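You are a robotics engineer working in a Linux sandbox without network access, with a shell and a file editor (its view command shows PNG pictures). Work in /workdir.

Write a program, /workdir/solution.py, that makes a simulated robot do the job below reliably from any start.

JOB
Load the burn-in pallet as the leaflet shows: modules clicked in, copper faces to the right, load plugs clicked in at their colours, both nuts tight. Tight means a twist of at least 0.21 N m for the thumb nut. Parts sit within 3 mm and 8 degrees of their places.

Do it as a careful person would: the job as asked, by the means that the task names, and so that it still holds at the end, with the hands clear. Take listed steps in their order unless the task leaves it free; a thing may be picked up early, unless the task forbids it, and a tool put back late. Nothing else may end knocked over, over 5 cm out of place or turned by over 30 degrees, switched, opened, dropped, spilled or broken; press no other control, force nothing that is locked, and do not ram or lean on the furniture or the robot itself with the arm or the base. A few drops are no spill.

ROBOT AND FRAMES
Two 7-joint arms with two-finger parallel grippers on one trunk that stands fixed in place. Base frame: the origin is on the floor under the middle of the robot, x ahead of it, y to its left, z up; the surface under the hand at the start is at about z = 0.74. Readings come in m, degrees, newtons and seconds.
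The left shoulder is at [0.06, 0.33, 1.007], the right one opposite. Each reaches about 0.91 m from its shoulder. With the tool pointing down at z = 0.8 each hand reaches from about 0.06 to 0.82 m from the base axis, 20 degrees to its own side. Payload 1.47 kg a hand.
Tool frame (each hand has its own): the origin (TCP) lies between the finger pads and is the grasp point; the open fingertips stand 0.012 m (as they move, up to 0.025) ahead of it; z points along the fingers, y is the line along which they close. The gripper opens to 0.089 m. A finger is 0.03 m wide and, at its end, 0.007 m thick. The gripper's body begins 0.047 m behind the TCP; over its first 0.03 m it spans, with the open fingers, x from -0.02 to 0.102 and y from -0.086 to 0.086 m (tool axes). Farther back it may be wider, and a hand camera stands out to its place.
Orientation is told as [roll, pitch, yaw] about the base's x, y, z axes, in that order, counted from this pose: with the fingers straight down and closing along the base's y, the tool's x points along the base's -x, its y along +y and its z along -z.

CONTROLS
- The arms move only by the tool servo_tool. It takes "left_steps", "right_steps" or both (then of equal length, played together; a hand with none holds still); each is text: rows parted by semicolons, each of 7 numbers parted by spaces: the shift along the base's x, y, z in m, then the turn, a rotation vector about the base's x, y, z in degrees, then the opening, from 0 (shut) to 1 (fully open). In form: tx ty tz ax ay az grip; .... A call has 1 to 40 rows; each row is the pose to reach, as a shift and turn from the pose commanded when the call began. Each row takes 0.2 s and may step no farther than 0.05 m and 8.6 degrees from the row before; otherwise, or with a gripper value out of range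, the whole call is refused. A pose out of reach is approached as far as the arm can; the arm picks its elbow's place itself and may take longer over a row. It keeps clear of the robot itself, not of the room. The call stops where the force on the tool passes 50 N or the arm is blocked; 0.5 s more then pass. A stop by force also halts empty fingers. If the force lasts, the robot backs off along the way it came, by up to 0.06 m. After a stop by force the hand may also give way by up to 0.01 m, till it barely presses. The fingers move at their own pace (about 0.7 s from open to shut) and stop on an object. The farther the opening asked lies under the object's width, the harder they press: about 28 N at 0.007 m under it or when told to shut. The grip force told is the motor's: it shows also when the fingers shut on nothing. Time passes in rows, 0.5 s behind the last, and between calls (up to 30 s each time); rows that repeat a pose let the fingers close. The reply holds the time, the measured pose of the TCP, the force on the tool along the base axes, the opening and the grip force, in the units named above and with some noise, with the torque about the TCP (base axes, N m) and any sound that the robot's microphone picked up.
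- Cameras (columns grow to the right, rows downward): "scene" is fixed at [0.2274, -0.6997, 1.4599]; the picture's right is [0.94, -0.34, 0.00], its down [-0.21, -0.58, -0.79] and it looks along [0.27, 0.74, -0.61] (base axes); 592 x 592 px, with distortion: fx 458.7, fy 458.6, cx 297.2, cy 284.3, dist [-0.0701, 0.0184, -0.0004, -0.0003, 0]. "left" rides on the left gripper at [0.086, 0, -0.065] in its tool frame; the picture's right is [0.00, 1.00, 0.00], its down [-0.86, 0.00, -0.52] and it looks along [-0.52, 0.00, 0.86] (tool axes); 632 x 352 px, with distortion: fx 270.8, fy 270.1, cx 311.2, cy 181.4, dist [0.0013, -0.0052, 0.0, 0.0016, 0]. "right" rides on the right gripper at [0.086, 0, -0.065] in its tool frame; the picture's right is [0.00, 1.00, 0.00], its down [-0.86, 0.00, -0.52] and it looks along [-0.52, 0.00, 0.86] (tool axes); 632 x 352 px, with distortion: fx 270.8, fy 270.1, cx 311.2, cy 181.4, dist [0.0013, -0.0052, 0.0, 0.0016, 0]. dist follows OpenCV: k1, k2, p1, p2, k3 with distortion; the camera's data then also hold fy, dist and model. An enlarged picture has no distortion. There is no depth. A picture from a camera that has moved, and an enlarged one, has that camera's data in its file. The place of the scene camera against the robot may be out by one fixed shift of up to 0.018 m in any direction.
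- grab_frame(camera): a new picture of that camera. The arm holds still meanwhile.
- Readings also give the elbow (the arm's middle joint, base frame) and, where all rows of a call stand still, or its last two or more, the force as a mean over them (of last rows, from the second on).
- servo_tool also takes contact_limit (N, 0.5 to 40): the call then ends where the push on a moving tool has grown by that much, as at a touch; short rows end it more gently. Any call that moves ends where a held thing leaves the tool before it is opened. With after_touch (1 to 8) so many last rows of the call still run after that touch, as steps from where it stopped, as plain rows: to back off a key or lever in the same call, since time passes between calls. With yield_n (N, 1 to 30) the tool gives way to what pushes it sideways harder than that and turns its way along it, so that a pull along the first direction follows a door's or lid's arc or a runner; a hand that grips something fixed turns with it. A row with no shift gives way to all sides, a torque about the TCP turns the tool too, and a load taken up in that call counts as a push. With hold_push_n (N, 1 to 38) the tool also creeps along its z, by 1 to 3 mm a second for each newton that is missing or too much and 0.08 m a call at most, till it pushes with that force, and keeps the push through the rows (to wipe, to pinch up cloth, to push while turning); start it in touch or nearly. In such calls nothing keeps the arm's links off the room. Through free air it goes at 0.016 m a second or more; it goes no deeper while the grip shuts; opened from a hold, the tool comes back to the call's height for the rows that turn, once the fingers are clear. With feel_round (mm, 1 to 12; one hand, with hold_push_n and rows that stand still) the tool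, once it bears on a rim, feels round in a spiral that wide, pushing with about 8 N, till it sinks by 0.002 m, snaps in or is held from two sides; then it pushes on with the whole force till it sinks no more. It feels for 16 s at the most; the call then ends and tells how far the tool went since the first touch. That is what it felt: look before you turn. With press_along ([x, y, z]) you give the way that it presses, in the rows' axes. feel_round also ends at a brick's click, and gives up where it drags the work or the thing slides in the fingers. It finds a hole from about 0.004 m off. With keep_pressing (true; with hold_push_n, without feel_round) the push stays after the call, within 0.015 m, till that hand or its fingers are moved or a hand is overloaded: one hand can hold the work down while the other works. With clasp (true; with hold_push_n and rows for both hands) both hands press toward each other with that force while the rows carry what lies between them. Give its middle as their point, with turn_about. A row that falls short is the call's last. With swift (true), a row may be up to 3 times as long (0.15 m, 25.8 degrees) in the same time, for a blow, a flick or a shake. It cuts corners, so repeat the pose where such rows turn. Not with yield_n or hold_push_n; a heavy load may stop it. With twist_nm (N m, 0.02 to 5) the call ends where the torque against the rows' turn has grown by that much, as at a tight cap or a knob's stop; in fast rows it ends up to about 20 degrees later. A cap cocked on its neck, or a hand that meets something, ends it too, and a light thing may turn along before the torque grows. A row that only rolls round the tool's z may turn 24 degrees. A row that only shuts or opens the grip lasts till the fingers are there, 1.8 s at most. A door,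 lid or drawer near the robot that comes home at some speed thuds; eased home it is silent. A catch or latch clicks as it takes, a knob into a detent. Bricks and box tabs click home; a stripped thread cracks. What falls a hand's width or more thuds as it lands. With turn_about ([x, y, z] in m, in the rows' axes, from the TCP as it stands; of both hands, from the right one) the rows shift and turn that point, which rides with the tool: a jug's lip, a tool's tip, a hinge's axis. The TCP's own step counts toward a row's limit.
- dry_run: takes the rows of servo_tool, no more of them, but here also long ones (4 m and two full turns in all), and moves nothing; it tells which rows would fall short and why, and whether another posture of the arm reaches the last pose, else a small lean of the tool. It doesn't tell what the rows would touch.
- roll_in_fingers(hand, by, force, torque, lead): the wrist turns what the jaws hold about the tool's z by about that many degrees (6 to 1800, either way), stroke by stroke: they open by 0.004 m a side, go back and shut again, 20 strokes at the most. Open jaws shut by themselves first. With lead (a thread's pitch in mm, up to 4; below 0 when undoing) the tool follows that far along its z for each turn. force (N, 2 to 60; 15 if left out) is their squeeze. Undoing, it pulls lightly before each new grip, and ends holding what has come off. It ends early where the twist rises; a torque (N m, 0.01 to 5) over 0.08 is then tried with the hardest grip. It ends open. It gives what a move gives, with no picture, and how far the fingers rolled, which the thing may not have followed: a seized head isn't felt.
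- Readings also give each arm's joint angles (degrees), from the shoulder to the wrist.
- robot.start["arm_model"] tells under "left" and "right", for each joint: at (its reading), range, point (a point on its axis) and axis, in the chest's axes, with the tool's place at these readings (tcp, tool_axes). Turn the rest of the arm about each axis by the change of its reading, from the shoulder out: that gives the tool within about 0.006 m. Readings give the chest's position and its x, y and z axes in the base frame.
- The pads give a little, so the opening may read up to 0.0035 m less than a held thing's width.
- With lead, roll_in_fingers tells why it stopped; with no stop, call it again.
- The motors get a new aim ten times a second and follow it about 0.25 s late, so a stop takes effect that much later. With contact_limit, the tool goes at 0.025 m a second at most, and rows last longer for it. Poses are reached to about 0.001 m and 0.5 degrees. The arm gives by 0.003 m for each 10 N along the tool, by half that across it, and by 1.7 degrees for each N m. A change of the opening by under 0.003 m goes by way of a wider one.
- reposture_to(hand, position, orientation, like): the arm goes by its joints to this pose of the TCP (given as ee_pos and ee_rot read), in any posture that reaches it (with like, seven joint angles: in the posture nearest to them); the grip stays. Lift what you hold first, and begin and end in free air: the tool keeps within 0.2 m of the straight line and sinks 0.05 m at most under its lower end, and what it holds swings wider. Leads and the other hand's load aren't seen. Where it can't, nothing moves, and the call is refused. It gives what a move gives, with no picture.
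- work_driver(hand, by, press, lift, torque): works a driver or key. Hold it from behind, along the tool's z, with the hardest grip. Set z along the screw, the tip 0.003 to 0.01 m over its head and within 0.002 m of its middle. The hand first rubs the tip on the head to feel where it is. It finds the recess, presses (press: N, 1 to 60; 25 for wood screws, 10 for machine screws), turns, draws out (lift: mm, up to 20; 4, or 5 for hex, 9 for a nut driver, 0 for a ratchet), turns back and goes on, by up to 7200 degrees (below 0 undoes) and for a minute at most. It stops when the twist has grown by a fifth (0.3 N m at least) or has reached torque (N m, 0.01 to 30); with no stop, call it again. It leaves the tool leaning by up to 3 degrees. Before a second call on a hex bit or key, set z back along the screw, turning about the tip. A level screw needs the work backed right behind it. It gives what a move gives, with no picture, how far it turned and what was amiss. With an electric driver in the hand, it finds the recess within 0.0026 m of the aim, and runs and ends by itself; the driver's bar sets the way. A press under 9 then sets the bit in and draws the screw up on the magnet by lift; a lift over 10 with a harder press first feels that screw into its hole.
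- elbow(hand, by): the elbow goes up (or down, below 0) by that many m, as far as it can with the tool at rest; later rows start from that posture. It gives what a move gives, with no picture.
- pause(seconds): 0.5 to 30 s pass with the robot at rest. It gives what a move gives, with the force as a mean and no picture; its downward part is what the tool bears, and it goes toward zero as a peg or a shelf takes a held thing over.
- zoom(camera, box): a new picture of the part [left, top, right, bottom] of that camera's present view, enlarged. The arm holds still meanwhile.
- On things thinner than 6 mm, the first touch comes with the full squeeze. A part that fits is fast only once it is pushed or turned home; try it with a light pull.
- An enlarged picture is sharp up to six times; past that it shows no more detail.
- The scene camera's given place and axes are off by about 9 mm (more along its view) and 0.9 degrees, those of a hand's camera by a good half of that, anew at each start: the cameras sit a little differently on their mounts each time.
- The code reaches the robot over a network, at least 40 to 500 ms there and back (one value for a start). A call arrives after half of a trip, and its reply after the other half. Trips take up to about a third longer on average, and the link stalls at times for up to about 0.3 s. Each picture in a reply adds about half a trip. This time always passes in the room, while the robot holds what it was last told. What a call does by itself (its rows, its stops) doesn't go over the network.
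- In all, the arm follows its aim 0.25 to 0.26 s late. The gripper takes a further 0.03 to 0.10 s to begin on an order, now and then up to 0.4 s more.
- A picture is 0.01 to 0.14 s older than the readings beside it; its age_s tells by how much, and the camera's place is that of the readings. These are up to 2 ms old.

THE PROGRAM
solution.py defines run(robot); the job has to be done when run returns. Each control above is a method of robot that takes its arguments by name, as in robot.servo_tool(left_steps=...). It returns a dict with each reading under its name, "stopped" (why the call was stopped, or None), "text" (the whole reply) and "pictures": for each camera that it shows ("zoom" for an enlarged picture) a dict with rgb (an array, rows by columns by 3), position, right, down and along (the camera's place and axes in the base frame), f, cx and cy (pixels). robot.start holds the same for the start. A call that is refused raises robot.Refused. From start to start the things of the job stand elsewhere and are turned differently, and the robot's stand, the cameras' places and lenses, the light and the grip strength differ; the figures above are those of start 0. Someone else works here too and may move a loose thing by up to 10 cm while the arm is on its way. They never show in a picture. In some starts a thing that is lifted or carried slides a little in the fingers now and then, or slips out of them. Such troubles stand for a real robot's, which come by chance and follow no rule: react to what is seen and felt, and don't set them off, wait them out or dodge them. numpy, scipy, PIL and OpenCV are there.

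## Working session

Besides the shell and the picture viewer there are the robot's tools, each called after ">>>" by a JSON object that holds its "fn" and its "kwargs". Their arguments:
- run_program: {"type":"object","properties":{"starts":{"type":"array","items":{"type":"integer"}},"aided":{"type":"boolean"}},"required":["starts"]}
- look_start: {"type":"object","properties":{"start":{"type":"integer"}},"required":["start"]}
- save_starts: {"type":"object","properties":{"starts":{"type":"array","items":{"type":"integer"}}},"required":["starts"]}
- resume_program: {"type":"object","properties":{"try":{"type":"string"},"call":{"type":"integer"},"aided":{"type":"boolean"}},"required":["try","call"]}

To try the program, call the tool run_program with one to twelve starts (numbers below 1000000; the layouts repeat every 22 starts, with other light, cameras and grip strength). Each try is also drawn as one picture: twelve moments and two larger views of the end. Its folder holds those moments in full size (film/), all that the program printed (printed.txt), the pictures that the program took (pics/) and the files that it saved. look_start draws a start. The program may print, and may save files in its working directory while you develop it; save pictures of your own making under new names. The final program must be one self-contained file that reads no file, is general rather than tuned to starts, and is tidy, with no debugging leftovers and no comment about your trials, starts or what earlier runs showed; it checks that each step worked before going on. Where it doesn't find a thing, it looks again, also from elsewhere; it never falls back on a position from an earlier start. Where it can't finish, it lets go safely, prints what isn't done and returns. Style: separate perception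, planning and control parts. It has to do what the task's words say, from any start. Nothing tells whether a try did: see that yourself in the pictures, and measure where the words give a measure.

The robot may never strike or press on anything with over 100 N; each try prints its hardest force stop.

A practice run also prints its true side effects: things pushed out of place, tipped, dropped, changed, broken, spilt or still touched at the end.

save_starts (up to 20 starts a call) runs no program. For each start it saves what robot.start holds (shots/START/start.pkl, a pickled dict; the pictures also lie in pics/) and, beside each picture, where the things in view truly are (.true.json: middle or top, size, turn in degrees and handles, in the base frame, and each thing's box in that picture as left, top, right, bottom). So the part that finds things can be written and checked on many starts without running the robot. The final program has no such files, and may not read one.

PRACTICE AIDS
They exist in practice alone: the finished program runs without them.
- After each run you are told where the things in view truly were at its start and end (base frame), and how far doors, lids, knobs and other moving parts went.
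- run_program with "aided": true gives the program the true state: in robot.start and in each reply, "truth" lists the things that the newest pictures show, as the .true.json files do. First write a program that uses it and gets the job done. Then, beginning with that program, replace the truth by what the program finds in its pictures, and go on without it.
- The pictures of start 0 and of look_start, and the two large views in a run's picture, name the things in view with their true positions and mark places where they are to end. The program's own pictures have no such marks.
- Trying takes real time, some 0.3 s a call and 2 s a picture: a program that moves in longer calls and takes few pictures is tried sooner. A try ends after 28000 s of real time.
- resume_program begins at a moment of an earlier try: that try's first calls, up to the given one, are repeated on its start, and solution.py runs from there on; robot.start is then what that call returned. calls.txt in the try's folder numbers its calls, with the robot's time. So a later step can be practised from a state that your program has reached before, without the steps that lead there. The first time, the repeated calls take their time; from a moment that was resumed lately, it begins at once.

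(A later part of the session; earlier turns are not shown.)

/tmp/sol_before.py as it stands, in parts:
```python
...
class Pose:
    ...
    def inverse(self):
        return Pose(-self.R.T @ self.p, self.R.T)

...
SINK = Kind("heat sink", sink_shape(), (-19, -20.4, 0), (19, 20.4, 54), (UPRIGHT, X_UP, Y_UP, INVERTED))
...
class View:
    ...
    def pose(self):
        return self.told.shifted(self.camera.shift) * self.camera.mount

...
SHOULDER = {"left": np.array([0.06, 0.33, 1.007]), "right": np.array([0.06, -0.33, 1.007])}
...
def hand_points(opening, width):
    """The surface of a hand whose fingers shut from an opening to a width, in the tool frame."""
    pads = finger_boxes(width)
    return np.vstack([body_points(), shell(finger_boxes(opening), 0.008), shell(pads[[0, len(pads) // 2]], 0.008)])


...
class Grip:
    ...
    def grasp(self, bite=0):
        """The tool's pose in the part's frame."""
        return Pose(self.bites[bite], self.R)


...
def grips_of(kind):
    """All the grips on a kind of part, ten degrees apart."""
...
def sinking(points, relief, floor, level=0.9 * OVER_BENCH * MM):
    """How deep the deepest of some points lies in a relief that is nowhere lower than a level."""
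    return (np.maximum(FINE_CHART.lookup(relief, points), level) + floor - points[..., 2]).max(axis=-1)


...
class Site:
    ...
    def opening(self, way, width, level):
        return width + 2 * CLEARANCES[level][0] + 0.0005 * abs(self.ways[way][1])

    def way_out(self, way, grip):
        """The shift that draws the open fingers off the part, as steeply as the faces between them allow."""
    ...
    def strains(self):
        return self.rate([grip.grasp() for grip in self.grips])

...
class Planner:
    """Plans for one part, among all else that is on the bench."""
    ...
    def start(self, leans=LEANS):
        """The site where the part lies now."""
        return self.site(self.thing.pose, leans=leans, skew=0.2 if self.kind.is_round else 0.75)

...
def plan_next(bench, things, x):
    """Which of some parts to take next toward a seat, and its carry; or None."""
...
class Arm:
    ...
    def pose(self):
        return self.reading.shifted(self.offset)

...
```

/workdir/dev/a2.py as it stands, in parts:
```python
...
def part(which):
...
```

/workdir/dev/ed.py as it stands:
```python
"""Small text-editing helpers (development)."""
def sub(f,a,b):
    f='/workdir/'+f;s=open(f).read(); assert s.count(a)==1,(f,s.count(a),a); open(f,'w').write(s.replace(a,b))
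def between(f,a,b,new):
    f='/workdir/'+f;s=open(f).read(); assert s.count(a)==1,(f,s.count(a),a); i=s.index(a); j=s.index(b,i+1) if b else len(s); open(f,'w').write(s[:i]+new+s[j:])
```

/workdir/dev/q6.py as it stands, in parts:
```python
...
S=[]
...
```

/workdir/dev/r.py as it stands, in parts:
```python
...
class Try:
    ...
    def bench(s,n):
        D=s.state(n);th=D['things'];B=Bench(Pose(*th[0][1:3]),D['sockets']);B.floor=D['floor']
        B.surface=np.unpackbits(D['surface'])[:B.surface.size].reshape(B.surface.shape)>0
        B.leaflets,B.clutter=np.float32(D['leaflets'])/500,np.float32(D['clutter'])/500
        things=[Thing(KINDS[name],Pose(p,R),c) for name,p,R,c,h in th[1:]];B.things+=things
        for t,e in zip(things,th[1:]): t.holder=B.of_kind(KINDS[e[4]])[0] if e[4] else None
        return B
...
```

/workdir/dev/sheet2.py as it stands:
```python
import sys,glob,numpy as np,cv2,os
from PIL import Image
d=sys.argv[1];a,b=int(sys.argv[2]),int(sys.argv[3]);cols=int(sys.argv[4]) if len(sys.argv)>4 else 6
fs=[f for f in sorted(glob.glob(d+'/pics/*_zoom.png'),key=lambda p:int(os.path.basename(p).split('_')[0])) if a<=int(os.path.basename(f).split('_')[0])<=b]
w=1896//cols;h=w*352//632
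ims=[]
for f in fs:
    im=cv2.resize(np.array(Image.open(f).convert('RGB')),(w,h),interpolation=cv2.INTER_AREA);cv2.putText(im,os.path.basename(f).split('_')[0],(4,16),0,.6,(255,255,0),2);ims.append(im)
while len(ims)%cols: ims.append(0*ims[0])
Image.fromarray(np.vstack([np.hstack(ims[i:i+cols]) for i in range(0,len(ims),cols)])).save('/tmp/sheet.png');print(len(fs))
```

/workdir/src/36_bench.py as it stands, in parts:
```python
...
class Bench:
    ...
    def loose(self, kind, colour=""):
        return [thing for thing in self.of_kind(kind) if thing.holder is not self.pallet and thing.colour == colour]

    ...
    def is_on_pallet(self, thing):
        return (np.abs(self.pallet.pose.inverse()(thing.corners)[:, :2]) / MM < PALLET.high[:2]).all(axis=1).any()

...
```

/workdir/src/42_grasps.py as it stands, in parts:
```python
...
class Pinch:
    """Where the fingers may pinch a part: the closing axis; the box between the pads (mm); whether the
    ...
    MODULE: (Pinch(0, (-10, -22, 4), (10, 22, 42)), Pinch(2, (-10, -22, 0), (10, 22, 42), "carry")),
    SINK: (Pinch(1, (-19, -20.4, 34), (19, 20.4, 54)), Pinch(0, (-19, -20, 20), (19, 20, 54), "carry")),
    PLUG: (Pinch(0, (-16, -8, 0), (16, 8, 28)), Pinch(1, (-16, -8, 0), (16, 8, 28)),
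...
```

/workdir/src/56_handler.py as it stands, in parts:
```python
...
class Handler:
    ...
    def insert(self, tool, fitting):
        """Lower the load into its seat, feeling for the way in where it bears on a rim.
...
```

```bash
cd /workdir; python3 dev/sheet2.py runs/032_start9903 214 320 5; cd dev; cat > /tmp/g1.py <<'E'
import sys; sys.path.insert(0,'/workdir/dev')
from r import *
T=Try('032_start9903')
for n in (200,227,260):
    B=T.bench(n); th=B.loose(SINK)[0]; P=Planner(B,th); S=P.start()
    loc=B.pallet.pose.inverse()*th.pose
    print(n,'middle',loc(SINK.middle)*1e3,'\nR\n',loc.R.round(2))
    res=[]
    for gi,g in enumerate(S.grips):
        for way in range(len(S.ways)):
            tool=S.tool(way,g.grasp()); tilt=np.degrees(np.arccos(-tool.R[2,2])); skew=abs(tool.R[2,1])
            if tilt>75 or skew>.8: continue
            st=min(S.strains[h][way,gi] for h in SHOULDER)
            shifts=(g.bites-g.bites[0])@(tool.R@g.R.T).T; wo=S.way_out(way,g)
            pts=tool(hand_points(S.opening(way,g.width,2),g.width))
            if wo[:2].any(): pts=np.vstack([pts+s*wo for s in (0,.15,.4,1)])
            sk=sinking(pts+shifts[:,None],S.reliefs[2],B.floor)
            res.append((sk.min()*1e3,st,g.use,tilt,skew,S.ways[way][1],(B.pallet.pose.R.T@tool.R[:,2]).round(2),g.R[:,2].round(2)))
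    for r in sorted(res,key=lambda r:r[0])[:10]: print('  sink %.1f strain %.1f %s tilt %.0f skew %.2f lean %d'%r[:6],r[6],r[7])
print([(g.use,g.R[:,2].round(1).tolist()) for g in grips_of(SINK)][:60])
E
OMP_NUM_THREADS=1 python3 /tmp/g1.py
```

```text
26
200 middle [471.2327 114.0049  27.    ] 
R
 [[-0.32  0.95  0.  ]
 [-0.95 -0.32  0.  ]
 [ 0.    0.    1.  ]]
  sink -43.9 strain 0.1 carry tilt 10 skew 0.00 lean 0 [ 0.16 -0.06 -0.98] [ 0.    0.17 -0.98]
  sink -43.9 strain 0.1 carry tilt 10 skew 0.00 lean 0 [ 0.16 -0.06 -0.98] [ 0.    0.17 -0.98]
  sink -43.3 strain 0.0 carry tilt 0 skew 0.00 lean 0 [ 0.  0. -1.] [ 0.  0. -1.]
  sink -43.2 strain 0.1 carry tilt 0 skew 0.00 lean 0 [ 0.  0. -1.] [ 0.  0. -1.]
  sink -42.1 strain 0.4 fit tilt 20 skew 0.00 lean 0 [ 0.11  0.32 -0.94] [-0.34  0.   -0.94]
  sink -41.6 strain 0.1 carry tilt 10 skew 0.00 lean 0 [-0.16  0.06 -0.98] [ 0.   -0.17 -0.98]
  sink -40.9 strain 0.6 fit tilt 30 skew 0.00 lean 0 [ 0.16  0.47 -0.87] [-0.5   0.   -0.87]
  sink -40.9 strain 0.4 fit tilt 30 skew 0.00 lean 0 [ 0.16  0.47 -0.87] [-0.5   0.   -0.87]
  sink -40.6 strain 0.8 carry tilt 12 skew 0.12 lean 7 [ 0.2   0.06 -0.98] [ 0.    0.17 -0.98]
  sink -40.6 strain 0.9 carry tilt 12 skew 0.12 lean -7 [ 0.2   0.06 -0.98] [ 0.    0.17 -0.98]
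227 middle [471.4214 114.013   27.    ] 
R
 [[-0.32  0.95  0.  ]
 [-0.95 -0.32  0.  ]
 [ 0.    0.    1.  ]]
  sink -43.9 strain 0.1 carry tilt 10 skew 0.00 lean 0 [ 0.16 -0.06 -0.98] [ 0.    0.17 -0.98]
  sink -43.9 strain 0.1 carry tilt 10 skew 0.00 lean 0 [ 0.16 -0.06 -0.98] [ 0.    0.17 -0.98]
  sink -43.3 strain 0.0 carry tilt 0 skew 0.00 lean 0 [ 0.  0. -1.] [ 0.  0. -1.]
  sink -43.2 strain 0.1 carry tilt 0 skew 0.00 lean 0 [ 0.  0. -1.] [ 0.  0. -1.]
  sink -42.1 strain 0.4 fit tilt 20 skew 0.00 lean 0 [ 0.11  0.32 -0.94] [-0.34  0.   -0.94]
  sink -41.6 strain 0.1 carry tilt 10 skew 0.00 lean 0 [-0.16  0.06 -0.98] [ 0.   -0.17 -0.98]
  sink -40.9 strain 0.6 fit tilt 30 skew 0.00 lean 0 [ 0.16  0.47 -0.87] [-0.5   0.   -0.87]
  sink -40.9 strain 0.4 fit tilt 30 skew 0.00 lean 0 [ 0.16  0.47 -0.87] [-0.5   0.   -0.87]
  sink -40.6 strain 0.8 carry tilt 12 skew 0.12 lean 7 [ 0.2   0.06 -0.98] [ 0.    0.17 -0.98]
  sink -40.6 strain 0.9 carry tilt 12 skew 0.12 lean -7 [ 0.2   0.06 -0.98] [ 0.    0.17 -0.98]
260 middle [471.5409 113.8543  27.    ] 
R
 [[-0.32  0.95  0.  ]
 [-0.95 -0.32  0.  ]
 [ 0.    0.    1.  ]]
  sink -43.9 strain 0.1 carry tilt 10 skew 0.00 lean 0 [ 0.16 -0.06 -0.98] [ 0.    0.17 -0.98]
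  sink -43.9 strain 0.1 carry tilt 10 skew 0.00 lean 0 [ 0.16 -0.06 -0.98] [ 0.    0.17 -0.98]
  sink -43.3 strain 0.0 carry tilt 0 skew 0.00 lean 0 [ 0.  0. -1.] [ 0.  0. -1.]
  sink -43.2 strain 0.1 carry tilt 0 skew 0.00 lean 0 [ 0.  0. -1.] [ 0.  0. -1.]
  sink -42.1 strain 0.4 fit tilt 20 skew 0.00 lean 0 [ 0.11  0.32 -0.94] [-0.34  0.   -0.94]
  sink -41.6 strain 0.1 carry tilt 10 skew 0.00 lean 0 [-0.16  0.06 -0.98] [ 0.   -0.17 -0.98]
  sink -40.9 strain 0.6 fit tilt 30 skew 0.00 lean 0 [ 0.16  0.47 -0.87] [-0.5   0.   -0.87]
  sink -40.9 strain 0.4 fit tilt 30 skew 0.00 lean 0 [ 0.16  0.47 -0.87] [-0.5   0.   -0.87]
  sink -40.6 strain 0.8 carry tilt 12 skew 0.12 lean 7 [ 0.2   0.06 -0.98] [ 0.    0.17 -0.98]
  sink -40.6 strain 0.9 carry tilt 12 skew 0.12 lean -7 [ 0.2   0.06 -0.98] [ 0.    0.17 -0.98]
[('fit', [0.0, 0.0, -1.0]), ('fit', [0.2, 0.0, -1.0]), ('fit', [0.3, 0.0, -0.9]), ('fit', [0.5, 0.0, -0.9]), ('fit', [0.6, 0.0, -0.8]), ('fit', [0.8, 0.0, -0.6]), ('fit', [0.9, 0.0, -0.5]), ('fit', [0.9, 0.0, -0.3]), ('fit', [1.0, 0.0, -0.2]), ('fit', [1.0, 0.0, -0.0]), ('fit', [1.0, 0.0, 0.2]), ('fit', [0.9, 0.0, 0.3]), ('fit', [0.9, 0.0, 0.5]), ('fit', [0.8, 0.0, 0.6]), ('fit', [0.6, 0.0, 0.8]), ('fit', [0.5, 0.0, 0.9]), ('fit', [0.3, 0.0, 0.9]), ('fit', [0.2, 0.0, 1.0]), ('fit', [0.0, 0.0, 1.0]), ('fit', [-0.2, 0.0, 1.0]), ('fit', [-0.3, 0.0, 0.9]), ('fit', [-0.5, 0.0, 0.9]), ('fit', [-0.6, 0.0, 0.8]), ('fit', [-0.8, 0.0, 0.6]), ('fit', [-0.9, 0.0, 0.5]), ('fit', [-0.9, 0.0, 0.3]), ('fit', [-1.0, 0.0, 0.2]), ('fit', [-1.0, 0.0, 0.0]), ('fit', [-1.0, 0.0, -0.2]), ('fit', [-0.9, 0.0, -0.3]), ('fit', [-0.9, 0.0, -0.5]), ('fit', [-0.8, 0.0, -0.6]), ('fit', [-0.6, 0.0, -0.8]), ('fit', [-0.5, 0.0, -0.9]), ('fit', [-0.3, 0.0, -0.9]), ('fit', [-0.2, 0.0, -1.0]), ('fit',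 [0.0, 0.0, -1.0]), ('fit', [-0.2, 0.0, -1.0]), ('fit', [-0.3, 0.0, -0.9]), ('fit', [-0.5, 0.0, -0.9]), ('fit', [-0.6, 0.0, -0.8]), ('fit', [-0.8, 0.0, -0.6]), ('fit', [-0.9, 0.0, -0.5]), ('fit', [-0.9, 0.0, -0.3]), ('fit', [-1.0, 0.0, -0.2]), ('fit', [-1.0, 0.0, -0.0]), ('fit', [-1.0, 0.0, 0.2]), ('fit', [-0.9, 0.0, 0.3]), ('fit', [-0.9, 0.0, 0.5]), ('fit', [-0.8, 0.0, 0.6]), ('fit', [-0.6, 0.0, 0.8]), ('fit', [-0.5, 0.0, 0.9]), ('fit', [-0.3, 0.0, 0.9]), ('fit', [-0.2, 0.0, 1.0]), ('fit', [-0.0, 0.0, 1.0]), ('fit', [0.2, 0.0, 1.0]), ('fit', [0.3, 0.0, 0.9]), ('fit', [0.5, 0.0, 0.9]), ('fit', [0.6, 0.0, 0.8]), ('fit', [0.8, 0.0, 0.6])]
```

View /tmp/sheet.png

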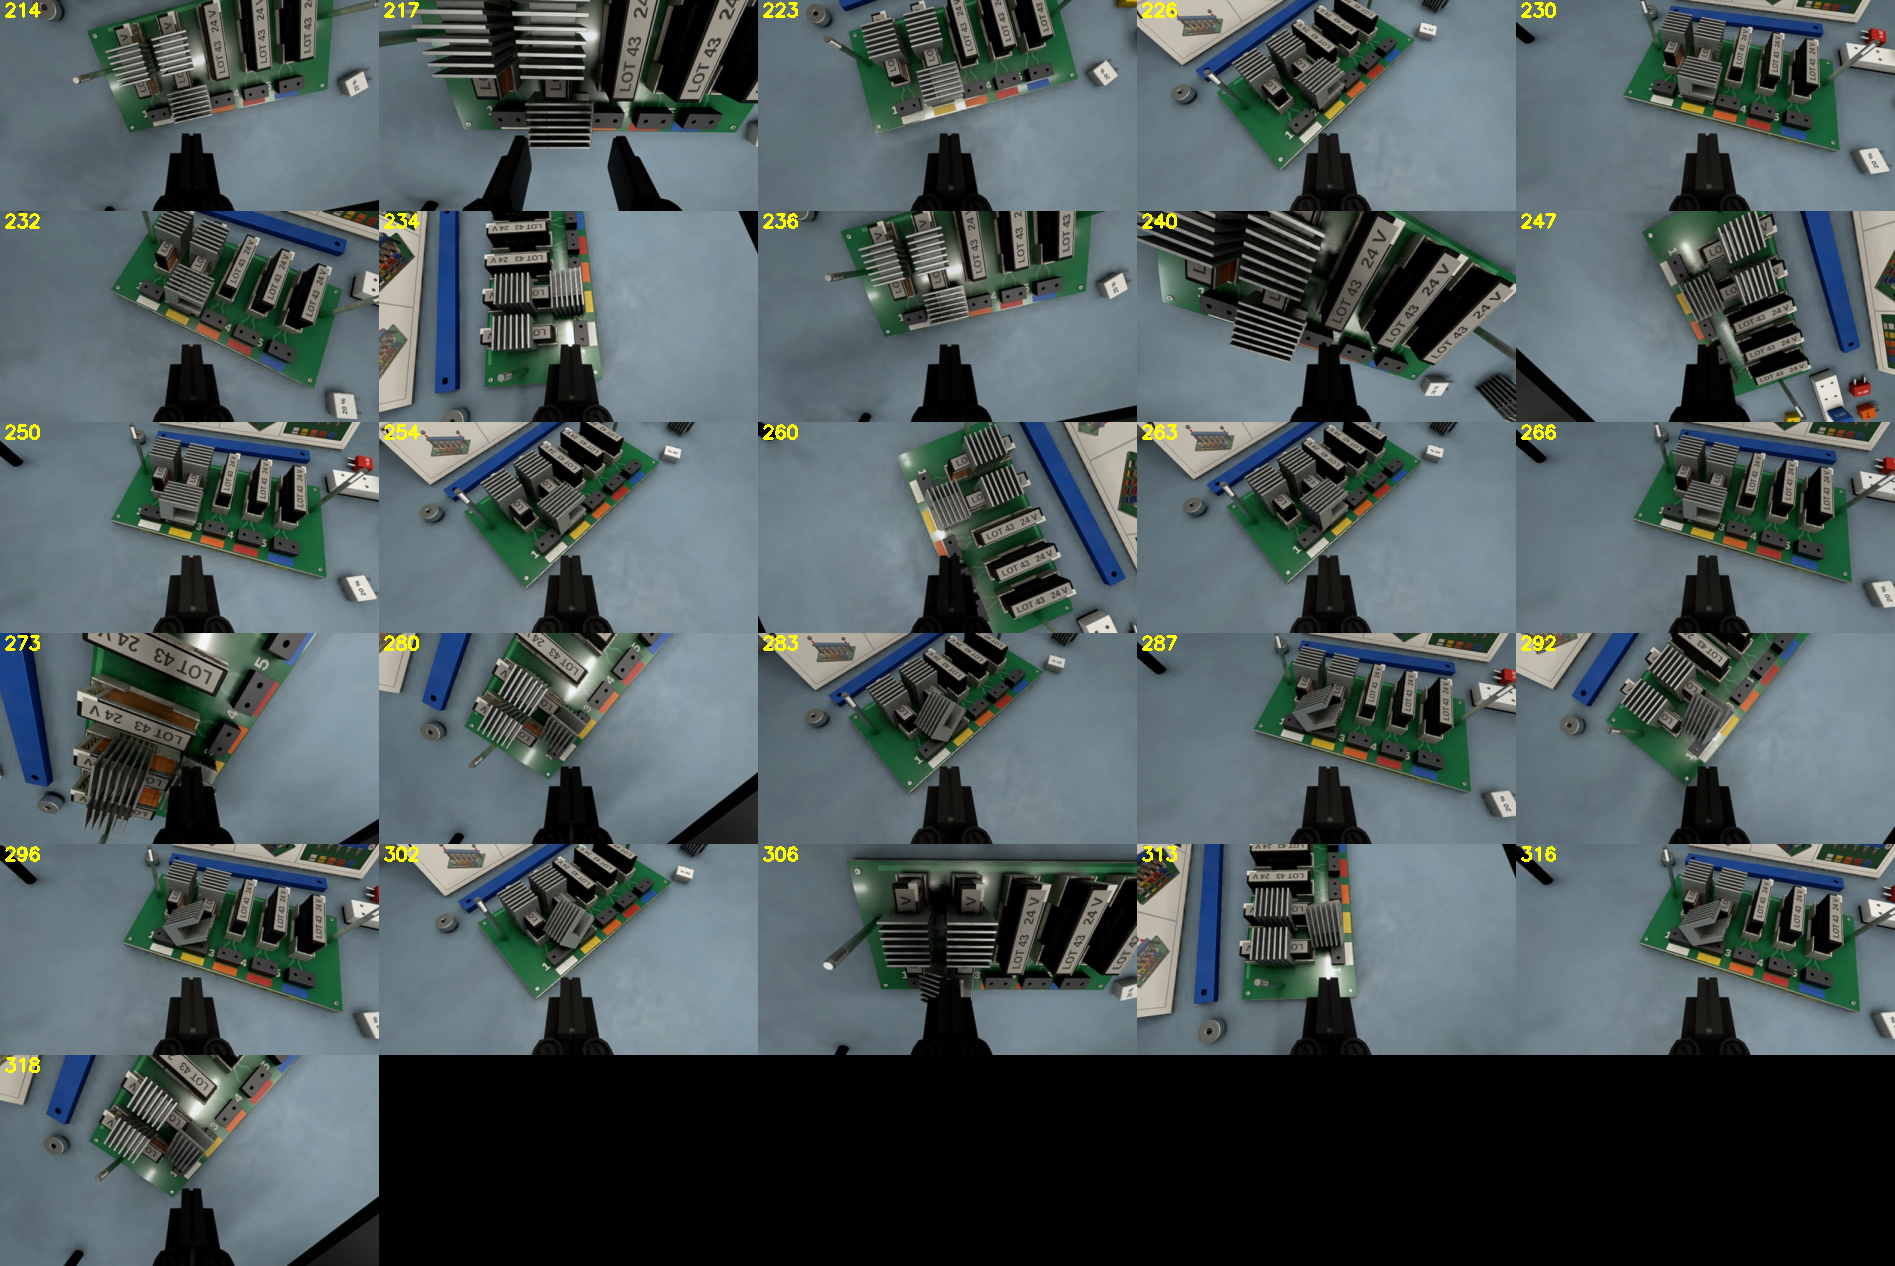

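```bash
cd /workdir; cat > /tmp/g1.py <<'E'
import sys,time; sys.path.insert(0,'/workdir/dev')
from r import *
T=Try('032_start9903')
t=time.time();print(len(grips_of(SINK)),time.time()-t)
for n in (200,227,260,388):
    B=T.bench(n); th=[t for t in B.loose(SINK) if B.is_on_pallet(t)][0]; P=Planner(B,th); S=P.start()
    loc=B.pallet.pose.inverse()*th.pose
    print(n,'middle',loc(SINK.middle)*1e3,'R',loc.R.round(2).tolist())
    res=[]
    for gi,g in enumerate(S.grips):
        for way in range(len(S.ways)):
            tool=S.tool(way,g.grasp()); tilt=np.degrees(np.arccos(-tool.R[2,2])); skew=abs(tool.R[2,1])
            if tilt>75 or skew>.8: continue
            st=min(S.strains[h][way,gi] for h in SHOULDER)
            shifts=(g.bites-g.bites[0])@(tool.R@g.R.T).T; wo=S.way_out(way,g)
            pts=tool(hand_points(S.opening(way,g.width,2),g.width))
            if wo[:2].any(): pts=np.vstack([pts+s*wo for s in (0,.15,.4,1)])
            sk=sinking(pts+shifts[:,None],S.reliefs[2],B.floor)
            res.append((sk.min()*1e3,st,g.width*1e3,tilt,skew,S.ways[way][1],(B.pallet.pose.R.T@tool.R[:,2]).round(2),g.R[:,2].round(2)))
    for w in sorted({r[2] for r in res}):
      for r in sorted([r for r in res if r[2]==w and r[1]<9],key=lambda r:r[0])[:2]: print('  sink %.1f strain %.1f w%.0f tilt %.0f skew %.2f lean %d'%r[:6],r[6],r[7])
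    t=time.time();p=plan_next(B,[th],0); print('  PLAN',p and (p[1].hand,p[1].width,round(p[1].cost,1),p[1].pick.tool.R[:,2].round(2),p[1].place.part.R[2].round(2)),round(time.time()-t,1))
E
OMP_NUM_THREADS=1 python3 /tmp/g1.py; cat > /tmp/e.py <<'E'
import sys; sys.path.insert(0,'dev')
from ed import *
sub('src/42_grasps.py','''Pinch(0, (-19, -20, 20), (19, 20, 54), "carry")),''','''Pinch(0, (-19, -20, 20), (19, 20, 54), "carry"),
           *(Pinch(2, (x - 4, -20, 0), (x + 4, 20, 54), "carry", (0, 1)) for x in (-15, 15))),''')
E
python3 /tmp/e.py; echo; OMP_NUM_THREADS=1 python3 /tmp/g1.py; cat dev/d.py | head -20; python3 -c "import mujoco" ; python3 -c "import pybullet"; ls dev
```

```text
144 0.46038269996643066
200 middle [-47.8664 -42.3191  48.0059] R [[0.0, -0.0, -1.0], [-0.13, -0.99, 0.0], [-0.99, 0.13, -0.0]]
  sink 9.4 strain 3.7 w41 tilt 31 skew 0.11 lean 14 [ 0.5   0.1  -0.86] [ 0.87  0.   -0.5 ]
  sink 9.4 strain 3.7 w41 tilt 31 skew 0.11 lean -14 [ 0.5   0.1  -0.86] [ 0.87  0.   -0.5 ]
  PLAN None 1.7
227 middle [-58.0478 -43.4434  48.0762] R [[-0.0, -0.02, -1.0], [0.19, 0.98, -0.02], [0.98, -0.19, 0.0]]
  sink 11.5 strain 3.5 w41 tilt 11 skew 0.06 lean -14 [-0.18  0.05 -0.98] [-0.98  0.    0.17]
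  sink 11.5 strain 3.5 w41 tilt 11 skew 0.06 lean 14 [-0.18  0.05 -0.98] [-0.98  0.    0.17]
  PLAN None 2.6
260 middle [-69.3601 -41.2164  52.3658] R [[-0.58, -0.01, -0.82], [0.19, 0.97, -0.14], [0.79, -0.24, -0.56]]
  sink 10.3 strain 4.2 w41 tilt 35 skew 0.00 lean -14 [-0.57 -0.   -0.82] [-0.34  0.    0.94]
  sink 10.3 strain 4.2 w41 tilt 35 skew 0.00 lean 14 [-0.57 -0.   -0.82] [-0.34  0.    0.94]
  PLAN None 4.5
388 middle [-69.6609 -41.1856  52.087 ] R [[-0.57, -0.01, -0.82], [0.19, 0.97, -0.14], [0.8, -0.24, -0.56]]
  sink 10.5 strain 4.2 w41 tilt 35 skew 0.00 lean -14 [-0.57 -0.   -0.82] [-0.34  0.    0.94]
  sink 10.5 strain 4.2 w41 tilt 35 skew 0.00 lean 14 [-0.57 -0.   -0.82] [-0.34  0.    0.94]
  PLAN None 4.8

240 0.7146461009979248
200 middle [-47.8664 -42.3191  48.0059] R [[0.0, -0.0, -1.0], [-0.13, -0.99, 0.0], [-0.99, 0.13, -0.0]]
  sink 9.4 strain 3.7 w41 tilt 31 skew 0.11 lean 14 [ 0.5   0.1  -0.86] [ 0.87  0.   -0.5 ]
  sink 9.4 strain 3.7 w41 tilt 31 skew 0.11 lean -14 [ 0.5   0.1  -0.86] [ 0.87  0.   -0.5 ]
  sink -34.3 strain 2.0 w54 tilt 62 skew 0.00 lean 0 [ 0.    0.89 -0.46] [ 0.34 -0.94  0.  ]
  sink -30.8 strain 0.2 w54 tilt 18 skew 0.00 lean 0 [ 0.   -0.3  -0.95] [0.98 0.17 0.  ]
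  PLAN ('right', 0.054, np.float64(3.2), array([ 0.79, -0.05, -0.61]), array([0., 1., 0.])) 2.2
227 middle [-58.0478 -43.4434  48.0762] R [[-0.0, -0.02, -1.0], [0.19, 0.98, -0.02], [0.98, -0.19, 0.0]]
  sink 11.5 strain 3.5 w41 tilt 11 skew 0.06 lean -14 [-0.18  0.05 -0.98] [-0.98  0.    0.17]
  sink 11.5 strain 3.5 w41 tilt 11 skew 0.06 lean 14 [-0.18  0.05 -0.98] [-0.98  0.    0.17]
  sink -31.3 strain 0.0 w54 tilt 1 skew 0.00 lean 0 [-0.   -0.01 -1.  ] [-0.98  0.17  0.  ]
  sink -31.3 strain 0.3 w54 tilt 1 skew 0.00 lean 0 [-0.   -0.01 -1.  ] [-0.98  0.17  0.  ]
  PLAN ('left', 0.054, np.float64(1.4), array([-0.19,  0.01, -0.98]), array([1., 0., 0.])) 2.8
260 middle [-69.3601 -41.2164  52.3658] R [[-0.58, -0.01, -0.82], [0.19, 0.97, -0.14], [0.79, -0.24, -0.56]]
  sink 10.3 strain 4.2 w41 tilt 35 skew 0.00 lean -14 [-0.57 -0.   -0.82] [-0.34  0.    0.94]
  sink 10.3 strain 4.2 w41 tilt 35 skew 0.00 lean 14 [-0.57 -0.   -0.82] [-0.34  0.    0.94]
  sink -19.3 strain 6.2 w54 tilt 21 skew 0.34 lean -14 [ 0.36 -0.06 -0.93] [-0.98  0.17  0.  ]
  sink -19.3 strain 6.6 w54 tilt 21 skew 0.34 lean 14 [ 0.36 -0.06 -0.93] [-0.98  0.17  0.  ]
  PLAN ('left', 0.054, np.float64(15.7), array([-0.05, -0.57, -0.82]), array([1., 0., 0.])) 3.4
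388 middle [-69.6609 -41.1856  52.087 ] R [[-0.57, -0.01, -0.82], [0.19, 0.97, -0.14], [0.8, -0.24, -0.56]]
  sink 10.5 strain 4.2 w41 tilt 35 skew 0.00 lean -14 [-0.57 -0.   -0.82] [-0.34  0.    0.94]
  sink 10.5 strain 4.2 w41 tilt 35 skew 0.00 lean 14 [-0.57 -0.   -0.82] [-0.34  0.    0.94]
  sink -19.1 strain 6.1 w54 tilt 21 skew 0.34 lean -14 [ 0.35 -0.06 -0.93] [-0.98  0.17  0.  ]
  sink -19.1 strain 6.6 w54 tilt 21 skew 0.34 lean 14 [ 0.35 -0.06 -0.93] [-0.98  0.17  0.  ]
  PLAN ('left', 0.054, np.float64(15.6), array([-0.05, -0.56, -0.82]), array([1., 0., 0.])) 2.6
"""Offline data access (development)."""
import sys,pickle,time; sys.path.insert(0,'/workdir/dev')
from load import load
load(globals())
from sheet import sheet
def data(n):
    S=pickle.load(open('/workdir/data/shots%d.pkl'%n,'rb'));T=pickle.load(open('/workdir/data/truth%d.pkl'%n,'rb'))
    cams={h:Camera() for h in('left','right')}
    return [View(s,cams[s['cam']],.0888) for s in S],T,cams
def draw(view,things,scale=1,covers=()):
    im=cv2.resize(view.rgb,None,fx=scale,fy=scale,interpolation=cv2.INTER_CUBIC)
    for shape,pose in things:
        P=pose(shape.edges_from(pose.inverse()(view.pose.p),pose.R[2])[0]);P=P[view.sees(P,covers)]
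        for u,v in view.project(P)[0]: cv2.circle(im,(int(((u+.5)*scale-.5)*16),int(((v+.5)*scale-.5)*16)),10,(255,0,255),-1,cv2.LINE_AA,4)
    return im
def calibrated(n):
    V,T,cams=data(n);r,m=pickle.load(open('/workdir/data/cal.pkl','rb'))[n]
    for h in cams: cams[h].mount=Pose(*m[h])
    return V,T,cams,Pose(*r[0]).toward(Pose(*r[1]),.5)
def prepared(n):
__pycache__
a1.py
a2.py
a3.py
a4.py
ba.py
build.py
cal22.py
d.py
ed.py
ends.py
fit_leaf.py
fit_pallet.py
fit_parts.py
h1.py
h2.py
h3.py
h4.py
h5.py
h6.py
harness.py
hs.py
kintest.py
lasts.py
load.py
m22.pkl
maps.py
o1.py
o2.py
p1.py
p2.py
p3.py
pairs.py
q1.py
q2.py
q3.py
q4.py
q5.py
q6.py
q7.py
q8.py
r.py
shapes_dev.py
sheet.py
sheet2.py
survey_run.py
t1.py
t2.py
t3.py
t4.py
t5.py
t6.py
t7.py
u1.py
u2.py
u3.py
u4.py
u5.py
u6.py
u7.py
u8.py
v1.py
v2.py
v3.py
v4.py
v5.py
w1.py
w2.py
w3.py
w4.py
w5.py
w6.py
w7.py
x1.py
x2.py
x3.py
x4.py
x5.py
x6.py
x7.py
xlib.py
y1.py
y2.py
y3.py
y4.py
z1.py
z2.pyTraceback (most recent call last):
  File "<string>", line 1, in <module>
    import pybullet
ModuleNotFoundError: No module named 'pybullet'
```

```bash
cd /workdir; python3 -c "import mujoco; print(mujoco.__version__)"; sed -n 124,160p src/21_things.py; cat src/46_routes.py | head -70; grep -n "def solid" -A8 src/20_shapes.py
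```

```text
3.10.0
def nut_shape():
    shape = Shape(2.0, mirrors=True)
    for radius, low, high in ((8.5, 0, 7), (14.9, 7, 18)):
        shape.rod(0, 0, low + 0.5, high - 0.5, radius)
        shape.round_solid(radius - 0.4, low, high)
        shape.rim(low, radius - 0.2, -Z_AXIS, undercut=0.55)
    shape.rim(18, 14.6, Z_AXIS)
    shape.circle((0, 0, 18), 4.3, contrast=BRIGHTER)
    shape.circle((0, 0, 0), 4.3, -Z_AXIS)
    shape.paint("metal", ring(12), ring(12) * 15 + (0, 0, 12.5))
    shape.paint("metal", -Z_AXIS, ring(6) * 12 + (0, 0, 7))
    shape.paint("metal", Z_AXIS, ring(6) * 9.5 + (0, 0, 18))
    return shape.finish()


def bar_shape():
    shape = Shape(4.0)
    shape.box((-165, -14, 0), (165, 14, 12), radius=0.5)
    for z, face in ((0, -Z_AXIS), (12, Z_AXIS)):
        shape.paint("blue", face, grid(np.linspace(-135, 135, 10), [0], [z]))
        for x in STUD_X:
            shape.circle((x, 0, z), 4.5, face)
    for side in SIDES:
        shape.paint("blue", side * Y_AXIS, grid(np.linspace(-135, 135, 4), [side * 14], [6]))
    return shape.finish()


def fingertip(width):
    """How far the fingertips stand ahead of the TCP at an opening."""
    return 0.012 + np.sqrt(0.055 ** 2 - (width / 2 - 0.009) ** 2) - 0.04204


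def finger_boxes(width):
    """Pads, ribs, pivots and links of both fingers in the tool frame."""
    pieces = [(15.5, 0, 7, -39, 0), (8, 7, 13.5, -40, -9), (14, 5, 19, -52, -38),
              (7, 12, 30, -60, -45), (7, 24, 42, -68, -52), (7, 36, 57, -77, -60)]
    boxes = np.array([((-x, inner, back), (x, outer, front)) for x, inner, outer, back, front in pieces]) * MM
# =============================================================================
# Planning: routes and viewpoints
# =============================================================================

ROUTE_MARGIN, SAFE_LEVEL = 0.014, 0.12
PARKED = {"left": Pose((0.30, 0.55, 1.06), tool_rotation(215)), "right": Pose((0.30, -0.55, 1.06), tool_rotation(145))}
SWEEP_LANES = {"left": (0.47, 0.17), "right": (-0.42, -0.12)}
SWEEP_STATIONS, SWEEP_HEIGHT = ((0.50, 12), (0.59, 31), (0.74, 31)), 1.08
ABOVE_FINGERS = 0.13


def inward(hand, point):
    """The level direction from a point toward a shoulder."""
    return unit((SHOULDER[hand] - point) * (1, 1, 0))


def hover_over(tool, points, relief, floor, least):
    """The pose above a tool pose where all the points that ride with the tool clear a relief."""
    return tool.raised(max(least, sinking(tool(points), relief, floor) + 0.005))


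def plan_route(hand, start, last_joint, goal, points, relief, floor):
    """A path for the points that ride with the tool: up, and across to above the goal.

    It passes over all that could stand on the bench, where the arm reaches that high.
    """
    allowed = max(0.0, *(sinking(pose(points), relief, floor) for pose in (start, goal)))
    routes = []
    for level, pull in grid((SAFE_LEVEL, SAFE_LEVEL / 2), (0.0, 0.05, 0.12, 0.2)):
        first, last = (pose.shifted(pull * inward(hand, pose.p)) for pose in (start, goal))
        across = [first, *swing_path(hand, first, last_joint, last)]
        height = max(pose.p[2] + sinking(pose(points), relief, floor, level) for pose in across)
        across = [pose.raised(max(height - pose.p[2], 0.0)) for pose in across]
        ends = evenly_spaced([start, across[0]], 0.02, 8.0) + evenly_spaced([across[-1], goal], 0.02, 8.0)
        depth = max(sinking(pose(points), relief, floor) for pose in ends) - allowed
        beyond = np.isinf(best_postures(hand, across + ends)[1]).any()
        detour = max(height - floor - 0.2, 0.0) + pull / 2 + SAFE_LEVEL - level
        routes.append((100 * max(depth, 0.0) + beyond + detour, len(routes), [across[0], *across]))
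        if routes[-1][0] < 0.025:
            break
    return min(routes)[2]


def sweep_poses(hand):
    """Tool poses from which a camera sees its half of the bench."""
    for y, stations in zip(SWEEP_LANES[hand], (SWEEP_STATIONS, SWEEP_STATIONS[::-1])):
        for x, tilt in stations:
            R = tool_rotation(180, tilt)
            yield Pose((x, y, SWEEP_HEIGHT) - R @ NOMINAL_CAMERA.p, R)


def calibration_poses(hand, pallet):
    """Tool poses from which a camera sees the pallet from different sides."""
    middle = pallet(BOARD_TOP * MM * Z_AXIS)
    for swing, tilt, distance in ((0, 31, 0.26), (80, 5, 0.27), (0, -10, 0.25), (-80, 5, 0.27)):
        pose = viewing_pose(middle, distance, bearing(hand, middle) + 180 + swing, tilt)
        poses = [pose.shifted(pull * inward(hand, middle)) for pull in np.arange(0, 0.14, 0.012)]
        easy = np.flatnonzero(best_postures(hand, poses)[1] < 1.5)
        yield poses[easy[0] if len(easy) else -1]


def viewpoints(hand, point, distance, count, variant, points, relief, floor):
    """Tool poses from which a camera faces a point, from directions as different as the arm allows.

    Each variant begins with another direction.
    """
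    ways = [*grid((31, 44, 10), (0, -40, 40, -80, 80)), *grid([55], (0, -30, 30))]
    for pull in np.arange(0, 0.6, 0.04):
        target = point + pull * unit((HANDY_SPOT[0], SHOULDER[hand][1], point[2]) - point)
        poses = [viewing_pose(target, distance, bearing(hand, target) + 180 + swing, tilt, ABOVE_FINGERS) for tilt, swing in ways]
58:    def solid(self, a, b):
59-        self.solids.append((np.minimum(a, b) * MM + 0.15 * MM, np.maximum(a, b) * MM - 0.15 * MM))
60-
61-    def round_solid(self, radius, low, high):
62-        for x, y, _ in ring(16)[1:4] * radius:
63-            self.solid((-x, -y, low), (x, y, high))
64-
65-    def box(self, low, high, radius, creases=True):
66-        """A solid box with rounded edges; without creases they show only as outlines."""
```

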